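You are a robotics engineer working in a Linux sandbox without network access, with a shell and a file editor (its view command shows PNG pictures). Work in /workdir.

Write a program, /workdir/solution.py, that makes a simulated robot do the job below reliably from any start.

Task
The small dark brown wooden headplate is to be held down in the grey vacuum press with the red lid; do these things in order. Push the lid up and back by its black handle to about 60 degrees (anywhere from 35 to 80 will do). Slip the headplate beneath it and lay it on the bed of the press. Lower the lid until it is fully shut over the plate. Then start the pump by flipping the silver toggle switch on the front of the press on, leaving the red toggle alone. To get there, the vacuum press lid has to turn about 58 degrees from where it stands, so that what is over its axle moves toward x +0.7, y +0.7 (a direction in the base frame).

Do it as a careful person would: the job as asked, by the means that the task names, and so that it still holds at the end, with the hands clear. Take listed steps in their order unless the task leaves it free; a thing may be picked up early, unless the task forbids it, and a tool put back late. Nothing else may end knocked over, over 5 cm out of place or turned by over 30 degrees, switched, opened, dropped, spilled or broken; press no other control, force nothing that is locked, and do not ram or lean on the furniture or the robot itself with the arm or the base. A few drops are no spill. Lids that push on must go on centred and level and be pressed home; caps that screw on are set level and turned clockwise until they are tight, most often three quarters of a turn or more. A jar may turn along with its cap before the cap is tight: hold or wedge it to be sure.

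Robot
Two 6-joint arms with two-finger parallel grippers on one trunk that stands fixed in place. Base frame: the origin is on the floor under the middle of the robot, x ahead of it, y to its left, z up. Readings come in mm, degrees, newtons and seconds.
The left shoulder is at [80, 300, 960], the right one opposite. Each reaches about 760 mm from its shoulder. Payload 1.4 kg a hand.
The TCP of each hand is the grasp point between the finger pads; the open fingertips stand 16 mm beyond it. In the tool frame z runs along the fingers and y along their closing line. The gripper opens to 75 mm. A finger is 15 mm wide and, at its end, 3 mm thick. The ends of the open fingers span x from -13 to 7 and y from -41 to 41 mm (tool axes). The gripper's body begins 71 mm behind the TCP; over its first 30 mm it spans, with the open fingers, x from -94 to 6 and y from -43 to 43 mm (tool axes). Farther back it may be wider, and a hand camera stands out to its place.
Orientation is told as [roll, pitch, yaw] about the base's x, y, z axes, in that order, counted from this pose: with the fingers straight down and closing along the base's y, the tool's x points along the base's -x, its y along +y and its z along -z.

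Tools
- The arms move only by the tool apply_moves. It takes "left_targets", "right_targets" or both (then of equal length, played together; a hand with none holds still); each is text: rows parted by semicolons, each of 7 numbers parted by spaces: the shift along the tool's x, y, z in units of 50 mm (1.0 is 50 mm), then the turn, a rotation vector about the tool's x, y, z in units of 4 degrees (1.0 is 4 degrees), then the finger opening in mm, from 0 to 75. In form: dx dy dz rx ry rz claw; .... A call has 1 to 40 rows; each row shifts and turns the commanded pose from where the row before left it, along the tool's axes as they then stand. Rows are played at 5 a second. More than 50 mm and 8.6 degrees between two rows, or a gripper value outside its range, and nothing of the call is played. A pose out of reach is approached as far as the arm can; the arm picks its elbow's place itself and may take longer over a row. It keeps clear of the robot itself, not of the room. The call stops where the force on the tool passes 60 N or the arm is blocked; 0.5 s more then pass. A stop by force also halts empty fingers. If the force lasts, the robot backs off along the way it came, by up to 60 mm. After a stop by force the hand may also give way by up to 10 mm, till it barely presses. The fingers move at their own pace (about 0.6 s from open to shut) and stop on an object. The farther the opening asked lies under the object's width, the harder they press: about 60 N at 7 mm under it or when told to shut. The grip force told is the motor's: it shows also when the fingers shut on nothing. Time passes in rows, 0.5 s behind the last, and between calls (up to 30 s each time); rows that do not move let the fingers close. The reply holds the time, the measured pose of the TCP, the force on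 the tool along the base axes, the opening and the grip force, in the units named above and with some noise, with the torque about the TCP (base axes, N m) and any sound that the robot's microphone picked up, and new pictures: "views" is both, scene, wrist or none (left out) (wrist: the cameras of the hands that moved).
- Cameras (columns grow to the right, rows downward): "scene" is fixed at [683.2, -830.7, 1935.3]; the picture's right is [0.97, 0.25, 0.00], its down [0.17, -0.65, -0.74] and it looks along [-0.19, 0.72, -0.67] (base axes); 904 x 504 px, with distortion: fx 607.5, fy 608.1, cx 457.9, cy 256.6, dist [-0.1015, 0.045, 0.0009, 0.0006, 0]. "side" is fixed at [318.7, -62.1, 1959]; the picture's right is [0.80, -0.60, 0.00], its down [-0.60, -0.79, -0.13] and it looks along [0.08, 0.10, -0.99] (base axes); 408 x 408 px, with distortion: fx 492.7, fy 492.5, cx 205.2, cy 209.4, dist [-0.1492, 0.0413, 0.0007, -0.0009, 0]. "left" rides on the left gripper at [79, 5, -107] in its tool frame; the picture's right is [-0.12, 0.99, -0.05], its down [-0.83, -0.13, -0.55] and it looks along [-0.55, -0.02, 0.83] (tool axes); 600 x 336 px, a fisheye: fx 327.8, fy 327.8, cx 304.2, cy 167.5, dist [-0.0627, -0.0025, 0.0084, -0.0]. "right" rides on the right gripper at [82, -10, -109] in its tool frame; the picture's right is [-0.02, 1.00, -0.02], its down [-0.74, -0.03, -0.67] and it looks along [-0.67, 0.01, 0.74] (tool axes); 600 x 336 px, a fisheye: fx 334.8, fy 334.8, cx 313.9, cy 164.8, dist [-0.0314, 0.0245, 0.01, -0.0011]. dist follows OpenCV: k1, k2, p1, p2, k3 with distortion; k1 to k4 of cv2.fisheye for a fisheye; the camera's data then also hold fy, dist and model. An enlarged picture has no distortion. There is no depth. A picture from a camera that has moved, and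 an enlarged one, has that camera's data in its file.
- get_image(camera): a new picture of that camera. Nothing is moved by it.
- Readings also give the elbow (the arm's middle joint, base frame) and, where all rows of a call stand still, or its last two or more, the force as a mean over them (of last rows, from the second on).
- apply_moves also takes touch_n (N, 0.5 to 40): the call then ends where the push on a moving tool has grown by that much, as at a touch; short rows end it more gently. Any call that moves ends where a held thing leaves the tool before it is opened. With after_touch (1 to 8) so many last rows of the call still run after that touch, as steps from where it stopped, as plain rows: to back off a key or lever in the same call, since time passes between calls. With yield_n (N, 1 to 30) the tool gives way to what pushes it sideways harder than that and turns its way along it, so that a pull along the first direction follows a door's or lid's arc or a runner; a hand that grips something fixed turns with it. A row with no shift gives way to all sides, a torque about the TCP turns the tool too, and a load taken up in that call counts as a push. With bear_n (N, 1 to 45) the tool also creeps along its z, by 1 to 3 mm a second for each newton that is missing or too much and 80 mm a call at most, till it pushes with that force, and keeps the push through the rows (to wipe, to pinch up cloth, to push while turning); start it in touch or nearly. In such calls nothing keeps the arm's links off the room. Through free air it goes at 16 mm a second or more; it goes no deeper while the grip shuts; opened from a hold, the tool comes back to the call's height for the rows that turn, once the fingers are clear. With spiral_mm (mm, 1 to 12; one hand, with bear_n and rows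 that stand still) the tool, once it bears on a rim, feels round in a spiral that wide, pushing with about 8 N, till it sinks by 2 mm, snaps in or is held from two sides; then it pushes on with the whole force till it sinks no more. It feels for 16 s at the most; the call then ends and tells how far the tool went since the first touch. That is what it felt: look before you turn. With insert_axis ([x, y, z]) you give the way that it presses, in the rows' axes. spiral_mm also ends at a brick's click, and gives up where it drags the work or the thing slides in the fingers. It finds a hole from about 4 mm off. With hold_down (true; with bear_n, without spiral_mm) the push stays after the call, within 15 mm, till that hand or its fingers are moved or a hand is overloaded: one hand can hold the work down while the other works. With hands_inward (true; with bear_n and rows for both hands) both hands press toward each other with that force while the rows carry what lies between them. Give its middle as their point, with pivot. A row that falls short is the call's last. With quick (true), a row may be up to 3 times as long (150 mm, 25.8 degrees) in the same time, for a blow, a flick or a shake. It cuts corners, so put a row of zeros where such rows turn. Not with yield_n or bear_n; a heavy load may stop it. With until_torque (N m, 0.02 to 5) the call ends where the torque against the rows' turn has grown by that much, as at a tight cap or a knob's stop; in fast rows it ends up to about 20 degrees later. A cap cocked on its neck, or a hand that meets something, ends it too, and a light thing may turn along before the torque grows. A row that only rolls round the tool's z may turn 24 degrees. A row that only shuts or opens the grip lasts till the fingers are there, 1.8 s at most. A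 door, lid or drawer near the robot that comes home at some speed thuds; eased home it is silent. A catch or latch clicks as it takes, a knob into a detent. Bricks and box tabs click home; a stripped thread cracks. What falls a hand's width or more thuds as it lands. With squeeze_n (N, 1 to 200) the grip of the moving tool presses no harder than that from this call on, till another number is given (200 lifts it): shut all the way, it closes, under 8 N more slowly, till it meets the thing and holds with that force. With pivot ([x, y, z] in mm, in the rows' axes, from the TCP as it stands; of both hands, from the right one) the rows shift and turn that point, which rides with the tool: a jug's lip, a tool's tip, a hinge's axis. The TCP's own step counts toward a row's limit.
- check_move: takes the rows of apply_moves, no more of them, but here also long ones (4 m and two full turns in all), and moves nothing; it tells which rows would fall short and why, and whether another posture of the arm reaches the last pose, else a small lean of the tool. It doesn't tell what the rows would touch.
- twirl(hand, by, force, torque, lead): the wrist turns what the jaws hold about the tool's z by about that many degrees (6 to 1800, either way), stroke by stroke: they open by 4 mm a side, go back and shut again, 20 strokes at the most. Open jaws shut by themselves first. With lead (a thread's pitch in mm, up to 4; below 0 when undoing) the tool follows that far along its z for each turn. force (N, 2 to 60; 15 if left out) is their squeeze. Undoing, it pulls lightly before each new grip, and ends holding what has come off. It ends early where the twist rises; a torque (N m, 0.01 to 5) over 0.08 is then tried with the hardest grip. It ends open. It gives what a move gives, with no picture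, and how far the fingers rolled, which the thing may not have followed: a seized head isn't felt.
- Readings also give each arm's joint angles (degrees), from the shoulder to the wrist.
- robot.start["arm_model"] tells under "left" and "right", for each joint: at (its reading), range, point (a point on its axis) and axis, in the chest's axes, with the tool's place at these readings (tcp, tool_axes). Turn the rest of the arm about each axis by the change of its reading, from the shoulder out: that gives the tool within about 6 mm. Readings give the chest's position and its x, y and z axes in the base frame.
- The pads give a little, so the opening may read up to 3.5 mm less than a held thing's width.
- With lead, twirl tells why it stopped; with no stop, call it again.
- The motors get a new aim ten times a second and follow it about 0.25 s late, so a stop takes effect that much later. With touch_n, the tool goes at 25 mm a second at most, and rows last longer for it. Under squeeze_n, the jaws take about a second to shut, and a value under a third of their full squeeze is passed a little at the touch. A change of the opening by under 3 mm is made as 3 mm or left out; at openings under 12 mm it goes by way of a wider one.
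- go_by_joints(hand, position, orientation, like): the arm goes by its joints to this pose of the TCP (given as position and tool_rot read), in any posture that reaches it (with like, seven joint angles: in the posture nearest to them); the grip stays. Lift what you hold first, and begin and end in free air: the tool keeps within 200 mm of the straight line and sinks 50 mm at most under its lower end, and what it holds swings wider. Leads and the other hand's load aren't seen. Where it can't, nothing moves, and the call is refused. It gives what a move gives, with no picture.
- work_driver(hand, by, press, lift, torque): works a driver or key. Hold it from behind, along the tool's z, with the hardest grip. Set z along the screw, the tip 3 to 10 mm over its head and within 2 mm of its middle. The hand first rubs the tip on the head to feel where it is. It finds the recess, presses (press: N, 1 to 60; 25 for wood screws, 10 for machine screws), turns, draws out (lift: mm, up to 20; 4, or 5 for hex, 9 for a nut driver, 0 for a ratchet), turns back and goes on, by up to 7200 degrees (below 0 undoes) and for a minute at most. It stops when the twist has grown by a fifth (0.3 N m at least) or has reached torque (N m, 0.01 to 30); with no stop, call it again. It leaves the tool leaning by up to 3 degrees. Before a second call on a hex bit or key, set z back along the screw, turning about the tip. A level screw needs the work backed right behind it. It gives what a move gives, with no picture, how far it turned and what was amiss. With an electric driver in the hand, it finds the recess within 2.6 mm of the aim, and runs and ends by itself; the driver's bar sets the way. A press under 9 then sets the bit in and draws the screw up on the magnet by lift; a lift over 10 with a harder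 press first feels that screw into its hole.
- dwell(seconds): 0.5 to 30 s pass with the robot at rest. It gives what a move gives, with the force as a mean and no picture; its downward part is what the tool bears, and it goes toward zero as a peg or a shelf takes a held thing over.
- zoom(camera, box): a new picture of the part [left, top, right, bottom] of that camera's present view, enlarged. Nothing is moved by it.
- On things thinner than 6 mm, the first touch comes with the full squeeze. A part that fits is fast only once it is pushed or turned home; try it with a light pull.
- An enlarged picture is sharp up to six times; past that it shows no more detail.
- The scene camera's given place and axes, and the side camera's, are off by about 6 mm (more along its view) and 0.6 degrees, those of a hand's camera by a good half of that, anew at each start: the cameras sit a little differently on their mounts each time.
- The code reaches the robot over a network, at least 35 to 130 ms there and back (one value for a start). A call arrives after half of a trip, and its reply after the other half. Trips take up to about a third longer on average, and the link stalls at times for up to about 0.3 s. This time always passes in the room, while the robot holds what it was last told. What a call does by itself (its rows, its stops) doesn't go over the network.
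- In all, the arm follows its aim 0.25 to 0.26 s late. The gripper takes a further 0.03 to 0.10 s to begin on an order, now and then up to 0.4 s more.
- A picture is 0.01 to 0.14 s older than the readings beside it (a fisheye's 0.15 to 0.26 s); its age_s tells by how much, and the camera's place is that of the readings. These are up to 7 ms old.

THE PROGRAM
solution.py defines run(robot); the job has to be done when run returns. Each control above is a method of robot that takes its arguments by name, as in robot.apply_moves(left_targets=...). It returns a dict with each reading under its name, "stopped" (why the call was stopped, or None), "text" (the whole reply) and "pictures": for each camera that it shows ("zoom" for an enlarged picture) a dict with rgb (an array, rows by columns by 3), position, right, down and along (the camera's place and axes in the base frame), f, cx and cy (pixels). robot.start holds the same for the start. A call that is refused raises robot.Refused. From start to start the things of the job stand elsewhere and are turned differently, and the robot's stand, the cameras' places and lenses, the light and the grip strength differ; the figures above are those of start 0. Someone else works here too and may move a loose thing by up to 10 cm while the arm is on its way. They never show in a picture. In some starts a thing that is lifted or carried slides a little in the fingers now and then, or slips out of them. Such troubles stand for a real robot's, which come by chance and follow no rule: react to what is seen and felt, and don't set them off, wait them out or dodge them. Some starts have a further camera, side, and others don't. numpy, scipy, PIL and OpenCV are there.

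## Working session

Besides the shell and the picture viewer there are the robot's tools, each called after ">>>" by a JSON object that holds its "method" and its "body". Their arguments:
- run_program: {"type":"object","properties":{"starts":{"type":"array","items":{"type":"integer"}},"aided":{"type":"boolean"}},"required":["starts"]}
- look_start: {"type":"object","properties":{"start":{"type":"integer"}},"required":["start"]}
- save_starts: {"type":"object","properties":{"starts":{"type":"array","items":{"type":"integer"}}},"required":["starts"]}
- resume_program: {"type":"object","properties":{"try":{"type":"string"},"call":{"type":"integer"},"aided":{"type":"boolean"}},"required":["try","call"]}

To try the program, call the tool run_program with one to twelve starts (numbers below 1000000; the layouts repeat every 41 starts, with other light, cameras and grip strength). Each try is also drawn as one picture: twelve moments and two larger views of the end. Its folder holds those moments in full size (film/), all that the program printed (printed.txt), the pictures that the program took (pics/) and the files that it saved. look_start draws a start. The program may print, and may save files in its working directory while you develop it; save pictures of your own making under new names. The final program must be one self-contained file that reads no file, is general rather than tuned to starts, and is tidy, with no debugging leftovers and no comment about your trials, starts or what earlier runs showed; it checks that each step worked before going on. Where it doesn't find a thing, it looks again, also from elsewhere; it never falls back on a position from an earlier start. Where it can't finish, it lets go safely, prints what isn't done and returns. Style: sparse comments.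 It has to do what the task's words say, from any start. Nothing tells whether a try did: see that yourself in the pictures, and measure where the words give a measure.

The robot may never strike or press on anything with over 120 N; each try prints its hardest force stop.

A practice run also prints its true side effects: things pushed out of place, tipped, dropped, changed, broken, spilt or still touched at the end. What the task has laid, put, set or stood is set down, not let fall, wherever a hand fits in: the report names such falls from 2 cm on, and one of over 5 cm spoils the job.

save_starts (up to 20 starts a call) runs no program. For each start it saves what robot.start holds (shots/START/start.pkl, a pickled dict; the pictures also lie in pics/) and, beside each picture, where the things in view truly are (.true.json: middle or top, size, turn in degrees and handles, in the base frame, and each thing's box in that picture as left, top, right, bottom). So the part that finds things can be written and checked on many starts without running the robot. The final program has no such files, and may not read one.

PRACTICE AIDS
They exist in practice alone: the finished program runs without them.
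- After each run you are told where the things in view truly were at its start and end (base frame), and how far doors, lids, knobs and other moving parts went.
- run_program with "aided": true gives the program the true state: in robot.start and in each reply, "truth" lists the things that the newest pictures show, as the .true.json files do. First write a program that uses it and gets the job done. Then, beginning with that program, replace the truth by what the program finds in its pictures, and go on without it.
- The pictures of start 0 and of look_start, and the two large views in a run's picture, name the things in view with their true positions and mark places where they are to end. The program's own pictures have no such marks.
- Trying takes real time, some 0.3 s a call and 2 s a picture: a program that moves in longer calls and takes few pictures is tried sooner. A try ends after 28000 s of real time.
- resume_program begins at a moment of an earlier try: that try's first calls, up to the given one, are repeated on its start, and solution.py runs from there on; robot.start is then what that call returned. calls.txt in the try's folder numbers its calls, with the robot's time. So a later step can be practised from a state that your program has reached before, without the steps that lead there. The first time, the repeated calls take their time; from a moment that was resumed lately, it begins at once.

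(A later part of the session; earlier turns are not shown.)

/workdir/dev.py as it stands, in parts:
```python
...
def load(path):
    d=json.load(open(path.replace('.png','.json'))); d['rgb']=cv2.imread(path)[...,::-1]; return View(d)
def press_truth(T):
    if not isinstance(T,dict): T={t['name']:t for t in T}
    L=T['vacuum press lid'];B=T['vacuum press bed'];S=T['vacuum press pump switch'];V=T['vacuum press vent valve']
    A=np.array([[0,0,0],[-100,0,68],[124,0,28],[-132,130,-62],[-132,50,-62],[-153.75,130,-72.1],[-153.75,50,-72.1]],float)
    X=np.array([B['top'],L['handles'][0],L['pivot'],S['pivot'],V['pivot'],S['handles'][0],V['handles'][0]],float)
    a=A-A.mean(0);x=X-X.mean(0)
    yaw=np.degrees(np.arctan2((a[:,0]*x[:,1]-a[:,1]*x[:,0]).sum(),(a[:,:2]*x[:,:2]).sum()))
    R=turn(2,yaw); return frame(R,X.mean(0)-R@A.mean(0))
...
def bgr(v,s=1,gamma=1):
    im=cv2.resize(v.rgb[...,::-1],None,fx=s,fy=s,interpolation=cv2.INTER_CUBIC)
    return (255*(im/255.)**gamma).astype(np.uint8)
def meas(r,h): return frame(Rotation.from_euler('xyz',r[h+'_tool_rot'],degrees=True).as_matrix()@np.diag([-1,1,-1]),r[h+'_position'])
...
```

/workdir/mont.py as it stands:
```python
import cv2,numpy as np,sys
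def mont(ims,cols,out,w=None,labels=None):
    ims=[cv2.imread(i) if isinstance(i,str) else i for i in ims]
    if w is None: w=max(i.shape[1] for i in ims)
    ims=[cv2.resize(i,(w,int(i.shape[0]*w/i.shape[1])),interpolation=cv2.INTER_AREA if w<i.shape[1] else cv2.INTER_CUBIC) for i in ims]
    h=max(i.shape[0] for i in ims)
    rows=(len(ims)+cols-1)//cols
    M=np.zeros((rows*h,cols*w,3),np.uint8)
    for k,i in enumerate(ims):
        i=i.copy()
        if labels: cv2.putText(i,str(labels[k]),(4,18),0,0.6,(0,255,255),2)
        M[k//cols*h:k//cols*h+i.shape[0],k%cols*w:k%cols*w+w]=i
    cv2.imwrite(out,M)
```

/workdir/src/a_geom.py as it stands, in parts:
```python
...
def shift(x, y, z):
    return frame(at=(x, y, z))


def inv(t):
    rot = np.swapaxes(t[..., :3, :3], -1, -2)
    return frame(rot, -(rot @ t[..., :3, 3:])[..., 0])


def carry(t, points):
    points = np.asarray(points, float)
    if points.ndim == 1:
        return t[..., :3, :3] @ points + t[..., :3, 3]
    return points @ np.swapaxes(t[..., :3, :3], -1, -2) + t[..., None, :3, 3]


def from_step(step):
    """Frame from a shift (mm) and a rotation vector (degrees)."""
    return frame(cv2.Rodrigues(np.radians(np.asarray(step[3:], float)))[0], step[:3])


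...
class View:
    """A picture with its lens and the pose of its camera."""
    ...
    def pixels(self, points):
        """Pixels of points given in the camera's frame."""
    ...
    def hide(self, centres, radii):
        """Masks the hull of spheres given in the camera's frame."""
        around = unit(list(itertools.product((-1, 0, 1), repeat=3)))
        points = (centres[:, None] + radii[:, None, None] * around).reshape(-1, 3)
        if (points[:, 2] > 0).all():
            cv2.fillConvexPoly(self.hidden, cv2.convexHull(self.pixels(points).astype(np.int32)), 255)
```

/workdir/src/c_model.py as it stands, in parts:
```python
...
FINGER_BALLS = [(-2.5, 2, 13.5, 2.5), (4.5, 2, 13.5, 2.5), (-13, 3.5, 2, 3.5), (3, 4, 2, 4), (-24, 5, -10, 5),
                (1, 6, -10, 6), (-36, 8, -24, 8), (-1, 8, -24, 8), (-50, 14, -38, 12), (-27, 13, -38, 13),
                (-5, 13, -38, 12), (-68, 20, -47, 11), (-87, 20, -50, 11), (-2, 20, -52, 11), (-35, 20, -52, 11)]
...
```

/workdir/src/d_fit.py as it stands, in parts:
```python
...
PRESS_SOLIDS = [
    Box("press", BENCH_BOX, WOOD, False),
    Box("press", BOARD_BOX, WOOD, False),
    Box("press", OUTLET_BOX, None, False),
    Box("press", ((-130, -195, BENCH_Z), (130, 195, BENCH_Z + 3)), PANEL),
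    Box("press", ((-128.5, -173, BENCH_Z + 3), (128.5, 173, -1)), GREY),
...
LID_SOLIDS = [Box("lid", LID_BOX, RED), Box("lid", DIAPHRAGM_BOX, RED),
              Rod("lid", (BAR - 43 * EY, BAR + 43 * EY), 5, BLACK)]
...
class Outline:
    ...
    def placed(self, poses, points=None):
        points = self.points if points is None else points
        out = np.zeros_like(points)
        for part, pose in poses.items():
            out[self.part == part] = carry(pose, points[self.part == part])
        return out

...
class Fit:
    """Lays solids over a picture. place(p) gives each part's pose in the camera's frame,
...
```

```bash
cd /workdir && cat src/c_model.py src/d_fit.py
```

```text
from b_kin import *  # build

# Press frame: origin in the middle of the bed, x toward the hinge, y to the left, z up.
BENCH_Z = -114.0
LID_HALF = np.array([120.0, 164.0])
RIM_TOP, LID_TOP = 28.0, 34.0
HINGE = np.array([124.0, 0.0, 28.0])
BAR = np.array([-100.0, 0.0, 68.0])
POST = 35.0
PUMP = np.array([-132.0, 130.0, -62.0])
VENT = np.array([-132.0, 50.0, -62.0])
LEVER, THROW = 31.0, 25.0
PLATE_HALF = np.array([65.0, 30.0, 7.0])
WIDE = 75.0

# Keep-out boxes (low corner, high corner) in the frames of press, lid and robot.
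BENCH_BOX = ((-190, -2000, -260), (700, 350, BENCH_Z))
BODY_BOX = ((-132, -175, BENCH_Z), (130, 175, 0))
PUMP_BOX = ((-162, 125, -80), (-130, 135, -44))
BOARD_BOX = ((200, -2000, BENCH_Z), (236, 335, 86))
OUTLET_BOX = ((165, -150, -10), (200, -62, 86))
ROOM_BOXES = [
    ((-162, 45, -80), (-130, 55, -44)),
    ((-147, -64, -96), (-130, 2, -28)),
    BOARD_BOX,
    OUTLET_BOX,
    ((200, 283, 86), (236, 318, 1500)),
    ((270, -2000, BENCH_Z), (700, 100, 450)),
    ((-130, -2000, BENCH_Z), (200, -385, 50)),
]
RIM_BOXES = [((-120, -164, 0), (-106, 164, RIM_TOP)), ((106, -164, 0), (120, 164, RIM_TOP)),
             ((-120, -164, 0), (120, -150, RIM_TOP)), ((-120, 150, 0), (120, 164, RIM_TOP))]
LID_BOX = ((-120, -164, RIM_TOP), (120, 164, LID_TOP))
DIAPHRAGM_BOX = ((-104, -148, 22), (104, 148, RIM_TOP))
HANDLE_BOX = ((-105, -43, LID_TOP), (-95, 43, 73))
TRUNK_BOXES = [
    ((-75, -430, 0), (165, 430, 852)),
    ((-85, -35, 850), (-15, 35, 1700)),
    ((-130, -100, 1480), (90, 100, 1750)),
]

# The arm as spheres (x, y, z, radius) in the frames of its links.
UPPER_BALLS = [(0, 0, z, 38) for z in (0, 50, 100, 150, 200)] + [(0, 0, 264, 55)]
FORE_BALLS = [(-50, 0, 25, 48)] + [(-58 + 58 * s, 0, 14 + 238 * s, 35) for s in (0.25, 0.4, 0.55, 0.7, 0.85)]
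NECK_BALLS = [(0, 0, 0, 45), (-40, 0, 38, 30), (-50, 0, 74, 33), (-74, 0, 74, 34)]
HAND_BALLS = ([(x, y, -72, 17) for x in (-80, -44, -8) for y in (-29, 0, 29)] + [(-85, 0, -98, 18)]
              + [(-44, 0, z, 32) for z in (-100, -125, -150, -178)] + [(x, 0, -120, 10) for x in (5, 30, 55)])
FINGER_BALLS = [(-2.5, 2, 13.5, 2.5), (4.5, 2, 13.5, 2.5), (-13, 3.5, 2, 3.5), (3, 4, 2, 4), (-24, 5, -10, 5),
                (1, 6, -10, 6), (-36, 8, -24, 8), (-1, 8, -24, 8), (-50, 14, -38, 12), (-27, 13, -38, 13),
                (-5, 13, -38, 12), (-68, 20, -47, 11), (-87, 20, -50, 11), (-2, 20, -52, 11), (-35, 20, -52, 11)]
PLATE_BALLS = [(x, y, 0, 8) for x in (-59, -30, 0, 30, 59) for y in (-24, 24)]


def lid_frame(angle):
    return frame(at=HINGE) @ frame(turn(1, angle)) @ frame(at=-HINGE)


def lever_line(pivot, angle):
    a = np.radians(angle)
    return pivot, pivot + LEVER * np.array([-np.cos(a), 0, np.sin(a)])


def hand_balls(lens, gap, load=None):
    finger = np.array(FINGER_BALLS) + [0, gap / 2, 0, 0]
    parts = [HAND_BALLS, [np.r_[carry(lens, -12 * EZ), 21]], finger, finger * [1, -1, 1, 1]]
    if load is not None:
        plate = np.array(PLATE_BALLS, float)
        parts.append(np.c_[carry(load, plate[:, :3]), plate[:, 3]])
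    return np.vstack(parts)


def arm_balls(chain, q, hand):
    parts = [np.array(b, float) for b in (UPPER_BALLS, FORE_BALLS, NECK_BALLS, hand)]
    centres = np.concatenate([carry(t, b[:, :3]) for t, b in zip(chain.links(q), parts)], -2)
    return centres, np.vstack(parts)[:, 3]


def box_distance(points, box):
    low, high = np.array(box, float)
    x, y, z = (np.abs(points[..., i] - (low[i] + high[i]) / 2) - (high[i] - low[i]) / 2 for i in range(3))
    outside = np.sqrt(np.maximum(x, 0)**2 + np.maximum(y, 0)**2 + np.maximum(z, 0)**2)
    return outside + np.minimum(np.maximum(np.maximum(x, y), z), 0)


def ball_gaps(a, a_radii, b, b_radii):
    square = (a * a).sum(-1)[..., :, None] + (b * b).sum(-1)[..., None, :] - 2 * a @ np.swapaxes(b, -1, -2)
    return (np.sqrt(np.maximum(square, 0)) - a_radii[:, None] - b_radii).min((-1, -2))


class Space:
    """Clearance of one arm from the room, the robot and the other arm."""

    def __init__(self, chain, hand, boxes, other=None):
        self.chain, self.hand, self.boxes, self.other = chain, hand, boxes, other

    def clearance(self, q):
        centres, radii = arm_balls(self.chain, q, self.hand)
        links = len(UPPER_BALLS) + len(FORE_BALLS) - 2
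        tip = len(radii) - len(self.hand)
        least = ball_gaps(centres[..., :links, :], radii[:links], centres[..., tip:, :], radii[tip:]) + 15
        centres, radii = centres[..., 2:, :], radii[2:]
        for pose, boxes in self.boxes + [(np.eye(4), TRUNK_BOXES)]:
            local = carry(inv(pose), centres)
            for box in boxes:
                least = np.minimum(least, (box_distance(local, box) - radii).min(-1))
        if self.other is not None:
            least = np.minimum(least, ball_gaps(centres, radii, *self.other) - 15)
        return least

    def usable(self, q):
        """Whether the joints are off their limits and the singular postures."""
        q = np.asarray(q)
        spare = np.minimum(q - self.chain.low, self.chain.high - q).min(-1)
        wrist = carry(self.chain.tool(q), -self.chain.hand) - self.chain.base
        ahead = (wrist * turn(2, q[..., 0])[..., 0]).sum(-1)
        return (spare > 0.5) & (np.abs(q[..., 4]) < 82) & (q[..., 2] + self.chain.crook > 8) & (ahead > 100)

    def trace(self, corners, step=18.0):
        """Joint-space polyline, sampled so that no part moves much more than step mm."""
        path = [np.array(corners[:1])]
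        for a, b in zip(corners, corners[1:]):
            path.append(np.linspace(a, b, int(self.length([a, b]) / step) + 2)[1:])
        return np.vstack(path)

    @staticmethod
    def length(corners):
        return np.linalg.norm(np.diff(corners, axis=0) * [9, 8, 7, 4.5, 3.5, 2.5], axis=1).sum()

    def route(self, start, goal, margin=30.0, allowed=None):
        """Short clear path in joint space, or None. The margin tapers to that of the two ends."""
        ends = np.array([start, goal])
        end_clear = self.clearance(ends)
        rng = np.random.default_rng(0)

        def need(q):
            away = np.linalg.norm((q[:, None] - ends) * [9, 8, 7, 4.5, 3.5, 2.5], axis=-1)
            return np.minimum(margin, (end_clear - 2 + 0.12 * away).min(1))

        def fine(q):
            good = self.usable(q) & (self.clearance(q) >= need(q))
            return good if allowed is None else good & allowed(self.chain.tool(q))

        def free(a, b):
            q = self.trace([a, b])[1:-1]
            return not len(q) or (fine(q[::4]).all() and fine(q).all())

        if free(start, goal):
            return self.trace([start, goal])
        trees = [[(ends[0], None)], [(ends[1], None)]]
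        for attempt in range(700):
            own, far = trees[attempt % 2], trees[1 - attempt % 2]
            share = rng.random()
            q = own[0][0] + share**2 * (far[0][0] - own[0][0]) + rng.normal(size=6) * rng.choice([6, 15, 35])
            if not fine(q[None])[0]:
                continue
            near = min(own, key=lambda node: self.length([node[0], q]))
            if not free(near[0], q):
                continue
            own.append((q, near))
            meet = min(far, key=lambda node: self.length([node[0], q]))
            if free(q, meet[0]):
                halves = []
                for node in (own[-1], meet):
                    halves.append([])
                    while node:
                        halves[-1].append(node[0])
                        node = node[1]
                corners = halves[attempt % 2][::-1] + halves[1 - attempt % 2]
                return self.trace(self.shorten(corners, free, rng))
        return None

    @staticmethod
    def shorten(corners, free, rng):
        for _ in range(30):
            if len(corners) < 3:
                break
            i, j = np.sort(rng.choice(len(corners) - 1, 2, replace=False))
            a, b = (corners[k] + rng.random() * (corners[k + 1] - corners[k]) for k in (i, j))
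            if free(a, b):
                corners = corners[:i + 1] + [a, b] + corners[j + 1:]
        return corners
from c_model import *  # build

RED, MAROON, BLACK, PANEL, GREY = (200, 90, 65), (130, 45, 33), (32, 28, 25), (46, 42, 39), (85, 81, 76)
WOOD, WHITE, WALNUT, STEEL = (160, 112, 55), (200, 175, 140), (75, 48, 36), (150, 125, 100)


class Box:
    def __init__(self, part, box, paint, edged=True):
        self.part, self.paint, self.edged = part, paint, edged
        self.low, self.high = np.array(box, float)

    def hit(self, eye, rays):
        rays = np.where(np.abs(rays) < 1e-9, 1e-9, rays)
        a, b = (self.low - eye) / rays, (self.high - eye) / rays
        near, far = np.minimum(a, b).max(1), np.maximum(a, b).min(1)
        return np.where((near < far) & (near > 0), near, np.inf)

    def edges(self, eye):
        for k in range(3):
            i, j = (k + 1) % 3, (k + 2) % 3
            for a, b in itertools.product((self.low, self.high), repeat=2):
                start = self.low.copy()
                start[i], start[j] = a[i], b[j]
                end = start.copy()
                end[k] = self.high[k]
                facing = (eye - start) * (2 * start - self.low - self.high) > 0
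                if facing[i] or facing[j]:
                    yield start, end


class Rod:
    def __init__(self, part, ends, radius, paint, edged=True):
        self.part, self.paint, self.edged, self.radius = part, paint, edged, radius
        self.start, self.end = np.array(ends, float)
        self.axis, self.length = unit(self.end - self.start), np.linalg.norm(self.end - self.start)

    def hit(self, eye, rays):
        up, rise = (eye - self.start) @ self.axis, rays @ self.axis + 1e-12
        off, flat = eye - self.start - up * self.axis, rays - rise[:, None] * self.axis
        a, b = (flat * flat).sum(1) + 1e-12, flat @ off
        root = np.sqrt(np.maximum(b * b - a * (off @ off - self.radius**2), 0))
        caps = np.array([-up / rise, (self.length - up) / rise])
        near, far = np.maximum((-b - root) / a, caps.min(0)), np.minimum((root - b) / a, caps.max(0))
        return np.where((near < far) & (near > 0), near, np.inf)

    def edges(self, eye):
        side = self.radius * unit(np.cross(self.axis, eye - self.start))
        yield self.start + side, self.end + side
        yield self.start - side, self.end - side
        a = np.linspace(0, 2 * np.pi, int(self.radius) + 8)[:, None]
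        for centre in (self.start, self.end):
            ring = centre + np.cos(a) * side + np.sin(a) * np.cross(self.axis, side)
            yield from zip(ring, ring[1:])


PRESS_SOLIDS = [
    Box("press", BENCH_BOX, WOOD, False),
    Box("press", BOARD_BOX, WOOD, False),
    Box("press", OUTLET_BOX, None, False),
    Box("press", ((-130, -195, BENCH_Z), (130, 195, BENCH_Z + 3)), PANEL),
    Box("press", ((-128.5, -173, BENCH_Z + 3), (128.5, 173, -1)), GREY),
    Box("press", ((-132, -166, -106), (-128, 166, -8)), PANEL),
    Box("press", ((-110, -155, -2), (110, 155, 0)), BLACK, False),
    Rod("press", ((-132, -40, -62), (-143, -40, -62)), 33, PANEL, False),
    Rod("press", ((-143, -40, -62), (-143.2, -40, -62)), 31, WHITE),
    Rod("press", lever_line(VENT, -THROW), 3.5, MAROON),
] + [Box("press", box, BLACK) for box in RIM_BOXES]
LID_SOLIDS = [Box("lid", LID_BOX, RED), Box("lid", DIAPHRAGM_BOX, RED),
              Rod("lid", (BAR - 43 * EY, BAR + 43 * EY), 5, BLACK)]
LID_SOLIDS += [Rod("lid", ((BAR[0], y, LID_TOP), BAR + y * EY), 3.7, BLACK) for y in (-POST, POST)]
PLATE_SOLID = Box("plate", (-PLATE_HALF, PLATE_HALF), WALNUT)


def cast(solids, poses, rays):
    """Distance to, and index of, the first solid along each ray from the camera."""
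    local = {part: (inv(t)[:3, 3], rays @ t[:3, :3]) for part, t in poses.items()}
    hits = np.array([s.hit(*local[s.part]) for s in solids])
    return hits.min(0), np.where(np.isfinite(hits.min(0)), hits.argmin(0), -1)


class Outline:
    """The visible edge points of a set of solids, each with the colour step expected across it."""

    def __init__(self, view, solids, poses, spacing=6.0, border=4):
        points, tangents, owners = [np.zeros((0, 3))], [np.zeros((0, 3))], []
        for n, solid in enumerate(solids):
            pose = poses[solid.part]
            run = 0.0
            for start, end in solid.edges(inv(pose)[:3, 3]) if solid.edged else ():
                dense = np.linspace(start, end, int(np.linalg.norm(end - start) / 1.5) + 2)
                steps = np.linalg.norm(np.diff(view.pixels(carry(pose, dense)), axis=0), axis=1)
                marks = np.r_[run, run + np.cumsum(steps)]
                run = marks[-1]
                chosen = ((dense[1:] + dense[:-1]) / 2)[np.diff(marks // spacing) > 0]
                points.append(chosen)
                tangents.append(np.tile(unit(end - start), (len(chosen), 1)))
                owners += [n] * len(chosen)
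        self.points, self.owner = np.vstack(points), np.array(owners, int)
        self.part = np.array([s.part for s in solids])[self.owner]
        seen = self.placed(poses)
        pixels = view.pixels(seen)
        along = unit(view.pixels(self.placed(poses, self.points + np.vstack(tangents))) - pixels)
        self.normal = along[:, ::-1] * [1, -1]
        keep = view.holds(pixels, border) & (seen[:, 2] > 15)
        self.step = np.zeros((len(keep), 3))
        if keep.any():
            keep[keep] = sample(view.hidden, pixels[keep][None])[0] == 0
        if keep.any():
            at, normal, depth = pixels[keep], self.normal[keep], np.linalg.norm(seen[keep], axis=1)
            paints = tones([s.paint or [np.nan] * 3 for s in solids] + [WOOD])
            (far_a, a), (far_b, b) = (cast(solids, poses, view.rays(at + d * normal)) for d in (1.5, -1.5))
            self.step[keep] = step = np.nan_to_num(paints[a] - paints[b])
            clear = cast(solids, poses, unit(seen[keep]))[0] > depth - 2.5
            own = (a == self.owner[keep]) | (b == self.owner[keep])
            keep[keep] = clear & own & (np.linalg.norm(step, axis=1) > 0.2)
        for name in ("points", "owner", "part", "normal", "step"):
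            setattr(self, name, getattr(self, name)[keep])
        self.size = np.linalg.norm(self.step, axis=1)
        self.weight = np.minimum(self.size / 0.7, 1)

    def placed(self, poses, points=None):
        points = self.points if points is None else points
        out = np.zeros_like(points)
        for part, pose in poses.items():
            out[self.part == part] = carry(pose, points[self.part == part])
        return out

    def match(self, steps):
        """How well colour steps (..., point, 3) agree with the expected ones, 0 to 1."""
        along = (steps * self.step).sum(-1) / self.size
        likeness = np.maximum(along, 0) / np.sqrt((steps * steps).sum(-1) + 1e-6)
        return np.tanh(2.2 * along / self.size) * likeness**2


class Fit:
    """Lays solids over a picture. place(p) gives each part's pose in the camera's frame,
    for numbers p that are expected to be 0 with a deviation of 1."""

    def __init__(self, view, solids, place, count, search=True, first=None):
        self.view, self.solids, self.place = view, solids, place
        self.p = np.zeros(count) if first is None else np.array(first, float)
        self.score, self.share, self.found = -np.inf, 0.0, np.zeros(0, bool)
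        self.spread, self.outline = np.eye(count), None
        for p in self.guesses() if search else [self.p]:
            self.refine(p)

    def slopes(self, outline, p):
        seen = outline.placed(self.place(p))
        return seen, np.array([(outline.placed(self.place(p + 0.01 * e)) - seen) / 0.01 for e in np.eye(len(p))])

    def guesses(self):
        """Annealed random search, from blurred edges to sharp ones."""
        view, rng = self.view, np.random.default_rng(1)
        outline = Outline(view, self.solids, self.place(self.p), 11.0, -25)
        if len(outline.points) < 8:
            return []
        seen, slopes = self.slopes(outline, self.p)
        moves = ((view.pixels(seen + 0.01 * slopes) - view.pixels(seen)) * outline.normal).sum(-1) / 0.01
        stiffness = moves @ moves.T / moves.shape[1]
        cloud = self.p + 1.3 * rng.normal(size=(1500, len(self.p)))
        for blur in (10, 7, 5, 3.5, 2.5):
            pixels = view.pixels(seen + np.tensordot(cloud - self.p, slopes, 1))
            slope = sample(view.gradient(blur), pixels)
            steps = slope[..., :3] * outline.normal[:, :1] + slope[..., 3:] * outline.normal[:, 1:]
            shown = view.holds(pixels, 2) & (sample(view.hidden, pixels) == 0)
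            score = np.where(shown, outline.match(steps), 0.25) @ outline.weight / outline.weight.sum()
            best = cloud[np.argsort(0.003 * (cloud * cloud).sum(1) - score)[:60]]
            jitter = np.linalg.cholesky(np.linalg.inv(4 * np.eye(len(self.p)) + stiffness * (2.2 / blur)**2))
            cloud = np.vstack([best, np.repeat(best, 10, 0) + rng.normal(size=(600, len(self.p))) @ jitter.T])
        picks = []
        for p in best:
            if all((p - other) @ stiffness @ (p - other) > 16 for other in picks):
                picks.append(p)
        return picks[:3]

    def refine(self, p):
        view = self.view
        for round_, reach in enumerate((10, 7, 5, 3, 3)):
            if round_ in (0, 3):
                outline = Outline(view, self.solids, self.place(p))
                if len(outline.points) < 8:
                    return
            seen, slopes = self.slopes(outline, p)
            pixels = view.pixels(seen)
            offset, strength = self.nearest_edges(outline, pixels, reach)
            moves = (((view.pixels(seen + 0.01 * slopes) - pixels) * outline.normal).sum(-1) / 0.01).T
            change = np.zeros(len(p))
            for scale in (reach / 2, reach / 3, reach / 4):
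                weight = outline.weight * strength / (1 + ((offset - moves @ change) / scale)**2)**2 / 4
                spread = np.linalg.inv(moves.T * weight @ moves + np.eye(len(p)))
                change = spread @ (moves.T @ (weight * offset) - p)
            p = p + change
        found = (np.abs(offset - moves @ change) < 1.6) & (strength > 0.3)
        score = outline.weight @ (found - 0.4) - 0.5 * p @ p
        if score > self.score:
            self.p, self.score, self.spread, self.outline, self.found = p, score, spread, outline, found
            self.share = outline.weight @ found / outline.weight.sum()

    def nearest_edges(self, outline, pixels, reach):
        offsets = np.arange(-reach - 2, reach + 2.1, 0.5)
        at = pixels + offsets[:, None, None] * outline.normal
        across = outline.normal[:, ::-1] * [1.2, -1.2]
        rgb = sum(sample(self.view.smooth, at + k * across) for k in (-1, 0, 1)) / 3
        tone = tones(rgb)
        match = outline.match(tone[8:] - tone[:-8])
        offsets = offsets[4:-4]
        sharp = np.linalg.norm(rgb[6:-2] - rgb[2:-6], axis=-1)
        pick = (match * np.sqrt(sharp) * np.exp(-0.5 * (offsets[:, None] / reach)**2)).argmax(0)
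        near = np.abs(offsets[:, None] - offsets[pick]) <= 1.5
        weight = np.maximum(sharp * near - 0.6 * (sharp * near).max(0), 0) + 1e-9
        return offsets @ weight / weight.sum(0), match[pick, np.arange(len(pick))]

    def support(self, solids):
        """How many edge points of these solids were found, and their share of the visible ones."""
        if self.outline is None:
            return 0, 0.0
        own = np.isin(self.outline.owner, [self.solids.index(s) for s in solids])
        return self.found[own].sum(), self.found[own].sum() / max(own.sum(), 1)
```

```bash
cd /workdir && cat src/x0.py dev.py build.py; cat src/x3.py; cat src/x2.py
```

```text
import pickle,itertools
np.set_printoptions(precision=1,suppress=True,linewidth=190)
def meas(r,h): return frame(Rotation.from_euler('xyz',r[h+'_tool_rot'],degrees=True).as_matrix()@np.diag([-1,1,-1]),r[h+'_position'])
def press_truth(T):
    if not isinstance(T,dict): T={t['name']:t for t in T}
    L=T['vacuum press lid'];B=T['vacuum press bed'];S=T['vacuum press pump switch'];V=T['vacuum press vent valve']
    A=np.array([[0,0,0],[124,0,28],[-132,130,-62],[-132,50,-62],[-153.75,50,-72.1]],float)
    X=np.array([B['top'],L['pivot'],S['pivot'],V['pivot'],V['handles'][0]],float)
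    a=A-A.mean(0);x=X-X.mean(0)
    yaw=np.degrees(np.arctan2((a[:,0]*x[:,1]-a[:,1]*x[:,0]).sum(),(a[:,:2]*x[:,:2]).sum()))
    R=turn(2,yaw); return frame(R,X.mean(0)-R@A.mean(0))
def side_on(side,pitch,yaw):
    base=np.array([[0,0,1],[1,0,0],[0,1,0]],float)
    return turn(1,pitch)@base@turn(2,np.where(np.asarray(side)>0,0,180))@turn(1,yaw)
class X:
    def __init__(s,robot,h):
        s.robot=robot;s.h=h;st=s.r=robot.start;s.T={t['name']:t for t in st['truth']};s.P=press_truth(s.T)
        s.c=Chain(st['arm_model'][h],np.array(st['chest position']));s.cmd=meas(st,h);s.gap=75;s.log=[]
        s.lens=inv(s.cmd)@View(st['pictures'][h]).pose
    def lid(s): return s.T['vacuum press lid']['now']
    def plate(s): p=s.T['walnut headplate'];return frame(turn(2,p['yaw']),p['centre'])
    def play(s,P,gap=None,tag='',**k):
        if gap is not None: s.gap=gap
        h=s.h;P=list(P)
        while P:
            Q=[s.cmd]+P[:40];P=P[40:]
            rows=';'.join(' '.join('%.4f'%x for x in to_step(inv(a)@b)/[50,50,50,4,4,4])+' %g'%s.gap for a,b in zip(Q,Q[1:]))
            r=s.r=s.robot.apply_moves(**{h+'_targets':rows},**k);s.cmd=T=Q[-1]
            s.T.update({t['name']:t for t in r['truth']})
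            M=meas(r,h);q=s.c.from_reading(r[h+'_joint angles']);Rp=s.P[:3,:3].T
            ex=[l for l in r['text'].split('\n') if not l.startswith(('left_','right_','chest','clock','left joints','right joints'))]
            print(tag,r['clock'],'err',Rp@(M[:3,3]-T[:3,3]),'dq',q-s.c.solve(T)[0],'F',Rp@r.get(h+'_mean force',r[h+'_ft_force']),'gap',r[h+'_finger_gap'],r[h+'_grasp_force'],'lid',s.lid(),'sw',s.T['vacuum press pump switch']['now'],'pl',carry(inv(s.P),s.plate()[:3,3]),round(heading(inv(s.P)@s.plate())),ex)
            if r['stopped']: s.cmd=M;break
        return r
    def line(s,T,gap=None,step=20,still=0,**k):
        d=to_step(inv(s.cmd)@T);n=int(max(np.linalg.norm(d[:3])/step,np.linalg.norm(d[3:])/6))+1
        return s.play([between(s.cmd,T,i/n) for i in range(1,n+1)]+[T]*still,gap,**k)
    def settle(s,T,n=3):
        for i in range(n):
            e=T@inv(meas(s.r,s.h))
            if np.linalg.norm(T[:3,3]-meas(s.r,s.h)[:3,3])<1.2: break
            s.line(e@s.cmd,tag='  settle')
        print('  left',to_step(inv(T)@meas(s.r,s.h)))
    def space(s):
        return Space(s.c,hand_balls(s.lens,75),[(s.P,[BENCH_BOX,BODY_BOX,PUMP_BOX]+ROOM_BOXES+RIM_BOXES),(s.P@lid_frame(s.lid()),[LID_BOX,HANDLE_BOX])])
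    def travel(s,T,gap=None):
        path=s.space().route(s.c.solve(s.cmd)[0],s.c.solve(T)[0],45)
        return s.play(s.c.tool(path[1:]),gap,tag='travel')
    def wrist(s,tag=''):
        s.robot.dwell(seconds=0.5)
        p=s.robot.get_image(camera=s.h);s.log.append((tag,s.r,p['pictures'][s.h],dict(s.T)))
    def shot(s,Xw,rad,cams=('scene','side')):
        for cam in cams:
            v=View(s.robot.start['pictures'][cam]);X=carry(inv(v.pose),Xw);p=v.pixels(X);w=v.focal[0]/X[2]*rad
            b=[int(x) for x in np.r_[np.maximum(p-w,0),np.minimum(p+w,v.size)]]
            try: s.log.append((cam,s.r,s.robot.zoom(camera=cam,box=b)['pictures']['zoom'],dict(s.T)))
            except s.robot.Refused as e: print(e)
    def save(s): pickle.dump(s.log,open('log.pkl','wb'))
import sys,json,pickle,glob
sys.path.insert(0,'src')
from a_geom import *
from tab import truth
from mont import mont
np.set_printoptions(precision=1,suppress=True,linewidth=170)
def load(path):
    d=json.load(open(path.replace('.png','.json'))); d['rgb']=cv2.imread(path)[...,::-1]; return View(d)
def press_truth(T):
    if not isinstance(T,dict): T={t['name']:t for t in T}
    L=T['vacuum press lid'];B=T['vacuum press bed'];S=T['vacuum press pump switch'];V=T['vacuum press vent valve']
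    A=np.array([[0,0,0],[-100,0,68],[124,0,28],[-132,130,-62],[-132,50,-62],[-153.75,130,-72.1],[-153.75,50,-72.1]],float)
    X=np.array([B['top'],L['handles'][0],L['pivot'],S['pivot'],V['pivot'],S['handles'][0],V['handles'][0]],float)
    a=A-A.mean(0);x=X-X.mean(0)
    yaw=np.degrees(np.arctan2((a[:,0]*x[:,1]-a[:,1]*x[:,0]).sum(),(a[:,:2]*x[:,:2]).sum()))
    R=turn(2,yaw); return frame(R,X.mean(0)-R@A.mean(0))
def plate_truth(T):
    if not isinstance(T,dict): T={t['name']:t for t in T}
    P=T['walnut headplate']; return frame(turn(2,P['yaw']),P['centre'])
def ortho(view,T,origin,e1,e2,r1,r2,s,grid=50):
    a=np.arange(r1[0],r1[1],1/s);b=np.arange(r2[0],r2[1],1/s)
    P=np.array(origin,float)+a[None,:,None]*np.array(e1)+b[:,None,None]*np.array(e2)
    px=view.pixels(carry(inv(view.pose)@T,P.reshape(-1,3))).reshape(len(b),len(a),2).astype(np.float32)
    im=cv2.remap(view.rgb[...,::-1].copy(),px[...,0],px[...,1],cv2.INTER_LINEAR)
    if grid:
      o=im.copy()
      for g in range(int(np.ceil(r1[0]/grid))*grid,int(r1[1]),grid):
        x=int(round((g-r1[0])*s));cv2.line(o,(x,0),(x,len(b)),(255,255,0),1);cv2.putText(o,str(g),(x+2,10),0,0.35,(255,255,255),1);cv2.putText(im,str(g),(x+2,10),0,0.35,(255,255,255),1)
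      for g in range(int(np.ceil(r2[0]/grid))*grid,int(r2[1]),grid):
        y=int(round((g-r2[0])*s));cv2.line(o,(0,y),(len(a),y),(255,255,0),1);cv2.putText(o,str(g),(2,y-2),0,0.35,(255,255,255),1);cv2.putText(im,str(g),(2,y-2),0,0.35,(255,255,255),1)
      im=cv2.addWeighted(im,0.65,o,0.35,0)
    return im
def draw_box(im,view,T,lo,hi,col=(0,255,0),s=1):
    lo=np.array(lo,float);hi=np.array(hi,float)
    for ax in range(3):
        i,j=(ax+1)%3,(ax+2)%3
        for a in (lo,hi):
            for b in (lo,hi):
                P=np.zeros((25,3));P[:,ax]=np.linspace(lo[ax],hi[ax],25);P[:,i]=a[i];P[:,j]=b[j]
                Pc=carry(inv(view.pose)@T,P)
                px=(view.pixels(Pc)+.5)*s-.5
                ok=Pc[:,2]>(0.1 if view.fisheye else 0.62)*np.hypot(Pc[:,0],Pc[:,1])
                if ok.sum()>1: cv2.polylines(im,[(px[ok]*16).astype(np.int32)],False,col,1,cv2.LINE_AA,4)
def bgr(v,s=1,gamma=1):
    im=cv2.resize(v.rgb[...,::-1],None,fx=s,fy=s,interpolation=cv2.INTER_CUBIC)
    return (255*(im/255.)**gamma).astype(np.uint8)
def meas(r,h): return frame(Rotation.from_euler('xyz',r[h+'_tool_rot'],degrees=True).as_matrix()@np.diag([-1,1,-1]),r[h+'_position'])
def start(s): return pickle.load(open(f'shots/{s}/start.pkl','rb'))
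import sys,re
out=[]
for f in sys.argv[1:]:
    t=''.join(l for l in open('src/'+f+'.py') if not l.rstrip().endswith('# build'))
    out.append(t.strip('\n')+'\n')
open('solution.py','w').write('\n\n'.join(out))
def run(robot):
    P=press_truth(robot.start['truth'])
    x=X(robot,'right' if P[1,3]<0 else 'left')
    rng=np.random.default_rng(int(abs(P[0,3])))
    sp=x.space()
    q=rng.uniform([-100,-30,25,-80,-70,-110],[120,80,150,80,70,110],(150000,6))
    T=x.c.tool(q);C=inv(P)@T@x.lens
    d=np.array([-90,40,0])-C[:,:3,3];n=np.linalg.norm(d,axis=1)
    k=((unit(d)*C[:,:3,2]).sum(1)>np.cos(np.radians(22)))&(n<420)&(n>150)&(C[:,2,3]>20)&((unit(d)*C[:,:3,1]).sum(1)<0.05)&(T[:,2,2]<0.15)
    q=q[k];q=q[sp.usable(q)&(sp.clearance(q)>50)][:14];print(len(q))
    cur=x.c.solve(x.cmd)[0];q=list(q)
    x.shot(carry(P,[0,0,-20]),260)
    while q:
        i=int(np.argmin([sp.length([cur,a]) for a in q]));cur=q.pop(i)
        x.travel(x.c.tool(cur));x.wrist('cal')
    T=x.cmd
    r=robot.go_by_joints(hand=x.h,position=T[:3,3].tolist(),orientation=Rotation.from_matrix(T[:3,:3]@np.diag([-1,1,-1])).as_euler('xyz',degrees=True).tolist())
    print(r['clock'],to_step(inv(T)@meas(r,x.h)),to_step(inv(T)@meas(x.r,x.h)))
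    x.save()
def run(robot):
    P=press_truth(robot.start['truth'])
    x=X(robot,'right' if P[1,3]<0 else 'left')
    def G(ang,rel): return P@lid_frame(ang)@frame(side_on(1,rel,0 if x.h=='right' else -30),BAR)@shift(3,0,-4)
    x.travel(G(0,25)@shift(0,0,-110));x.wrist('bar')
    x.line(G(0,25)@shift(0,0,-45));x.wrist('bar')
    x.line(G(0,25)@shift(0,0,-45),gap=34,still=2);x.settle(G(0,25)@shift(0,0,-45))
    x.line(G(0,25));x.settle(G(0,25));x.wrist('bar');x.shot(carry(P,BAR),110)
    x.line(x.cmd,gap=0,squeeze_n=25,tag='grip');x.wrist('held')
    for a in range(4,49,4):
        x.line(G(a,25-a*35/48),step=8,still=2,tag=f'arc{a}')
    x.wrist('held');x.shot(carry(P@lid_frame(48),BAR),110)
    x.line(meas(x.r,x.h),tag='relax')
    x.line(x.cmd,gap=22,tag='open')
    x.line(x.cmd@shift(0,0,-50),tag='back');x.line(x.cmd,gap=75,still=10);x.wrist('open');x.shot(carry(P,[0,0,60]),230)
    x.travel(P@frame(turn(1,135),[-170,40,70]));x.wrist('bed')
    x.travel(P@frame(turn(1,120),PUMP+[-70,0,20]));x.wrist('sw')
    x.travel(P@frame(turn(1,160),carry(inv(P),x.plate()[:3,3])+[-40,0,90]));x.wrist('plate')
    x.save()
```

```bash
cd /workdir && cat mont.py tab.py && cat > t4.py <<'E'
from dev import *
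from d_fit import *
import time
def hand_mask(v,M,gap):
    C=inv(v.pose)@M
    f=np.array(FINGER_BALLS)+[0,gap/2,0,0]
    for s in (1,-1):
        b=f[:11]*[1,s,1,1]
        b=np.vstack([b,[[-2,s*(gap/2+20),-52,11],[-68,s*(gap/2+20),-47,11],[-87,s*(gap/2+20),-50,11]]])
        v.hide(carry(C,b[:,:3]),b[:,3]+2.5)
    b=np.array([(x,y,-70,12) for x in (-90,-4) for y in (-50,-25,0,25,50)],float)
    v.hide(carry(C,b[:,:3]),b[:,3])
def show(v,fit,s=1.0):
    im=bgr(v,s,0.7)
    m=cv2.resize(v.hidden,im.shape[1::-1])>0
    im[m]=im[m]*0.6+np.array([100,0,0])*0.4
    if fit.outline is not None:
        px=(v.pixels(fit.outline.placed(fit.place(fit.p)))+.5)*s-.5
        for p,f in zip(px,fit.found): cv2.circle(im,tuple((p*16).astype(int)),14,(0,255,0) if f else (255,0,255),-1,cv2.LINE_AA,4)
    return im
if __name__=='__main__':
  s=sys.argv[1]
  log=pickle.load(open(f'runs/006_start{s}/log.pkl','rb'))
  ims=[]
  for tag,r,pic,T in log:
    if tag!='cal': continue
    P=press_truth(T);h='right' if P[1,3]<0 else 'left'
    v=View(pic);M=meas(r,h);hand_mask(v,M,r[h+'_finger_gap'])
    W=inv(v.pose)@M@shift(-44,0,-166);WP=inv(W)@inv(v.pose)@P
    def place(p):
        t=W@from_step(p*[10,10,10,3,3,3])@WP
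        return {'press':t,'lid':t}
    t=time.time();fit=Fit(v,PRESS_SOLIDS+LID_SOLIDS,place,6)
    print(round(time.time()-t,2),fit.p,round(fit.score),round(fit.share,2))
    ims.append(show(v,fit))
  cv2.imwrite('v/a.png',np.vstack([np.hstack(ims[i:i+3]) for i in range(0,12,3)]))
E
python t4.py 25
```

```text
import cv2,numpy as np,sys
def mont(ims,cols,out,w=None,labels=None):
    ims=[cv2.imread(i) if isinstance(i,str) else i for i in ims]
    if w is None: w=max(i.shape[1] for i in ims)
    ims=[cv2.resize(i,(w,int(i.shape[0]*w/i.shape[1])),interpolation=cv2.INTER_AREA if w<i.shape[1] else cv2.INTER_CUBIC) for i in ims]
    h=max(i.shape[0] for i in ims)
    rows=(len(ims)+cols-1)//cols
    M=np.zeros((rows*h,cols*w,3),np.uint8)
    for k,i in enumerate(ims):
        i=i.copy()
        if labels: cv2.putText(i,str(labels[k]),(4,18),0,0.6,(0,255,255),2)
        M[k//cols*h:k//cols*h+i.shape[0],k%cols*w:k%cols*w+w]=i
    cv2.imwrite(out,M)
import json,pickle,glob,sys,numpy as np
def truth(s):
    T={}
    for f in glob.glob(f'shots/{s}/pics/*.true.json'):
        for t in json.load(open(f))['things']: T[t['name']]=t
    return T
if __name__=='__main__':
  for s in sorted(int(p.split('/')[1]) for p in glob.glob('shots/*')):
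    T=truth(s); st=pickle.load(open(f'shots/{s}/start.pkl','rb'))
    L=T['vacuum press lid'];P=T['walnut headplate'];B=T['vacuum press bed'];S=T['vacuum press pump switch'];V=T['vacuum press vent valve']
    a=np.array(L['axis']); a/=np.linalg.norm(a); u=np.array([a[1],-a[0],0]); o=np.array(B['top'])
    R=np.array([u,a,[0,0,1]])
    f=lambda p:np.round(R@(np.array(p)-o)).astype(int).tolist()
    print(s,list(st['pictures'])[3:],'bed',B['top'],B['size'],'yaw',round(np.degrees(np.arctan2(u[1],u[0]))),'lid',L['now'],'h',f(L['handles'][0]),'pv',f(L['pivot']),'sw',f(S['pivot']),f(S['handles'][0]),S['now'],'v',f(V['pivot']),V['now'],'| P',P['centre'],f(P['centre']),P['size'],P['yaw'],[k for k in T if 'vacuum' not in k and 'walnut' not in k], st['pictures']['scene']['position'])
0.3 [-0.  -0.1 -0.2 -0.9 -0.9  0.5] 97 0.64
0.24 [ 0.1 -0.2 -0.2 -1.4 -0.3  0.2] 83 0.66
0.28 [-0.   0.2 -0.1 -0.8 -1.   0.3] 113 0.69
0.2 [-0.6  0.7 -0.2  1.2 -0.3  0.4] 133 0.92
0.21 [-0.5  0.5 -0.4  1.2  0.   0.4] 120 0.82
0.22 [-0.4  0.4 -0.3  0.9 -0.4  0.8] 105 0.72
0.26 [-0.4  0.7 -0.4  0.3 -0.5  1. ] 66 0.66
0.21 [-0.3  0.  -0.4  0.7 -0.4  1.1] 102 0.76
0.31 [-0.2  0.1 -0.5  0.2 -0.5  1.3] 99 0.7
0.27 [-0.1 -0.1 -1.3 -1.3  0.4  0.7] 39 0.51
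0.21 [-0.5  0.4 -0.6 -1.1  0.5  1. ] 86 0.72
0.35 [ 0.3  0.2 -1.9 -1.2  0.8  1.2] 75 0.65
0.21 [-0.  -0.2 -0.4 -1.2 -0.1 -0.6] 59 0.64
0.25 [-0.3  0.3 -1.  -0.7 -0.4 -1.2] 73 0.64
```

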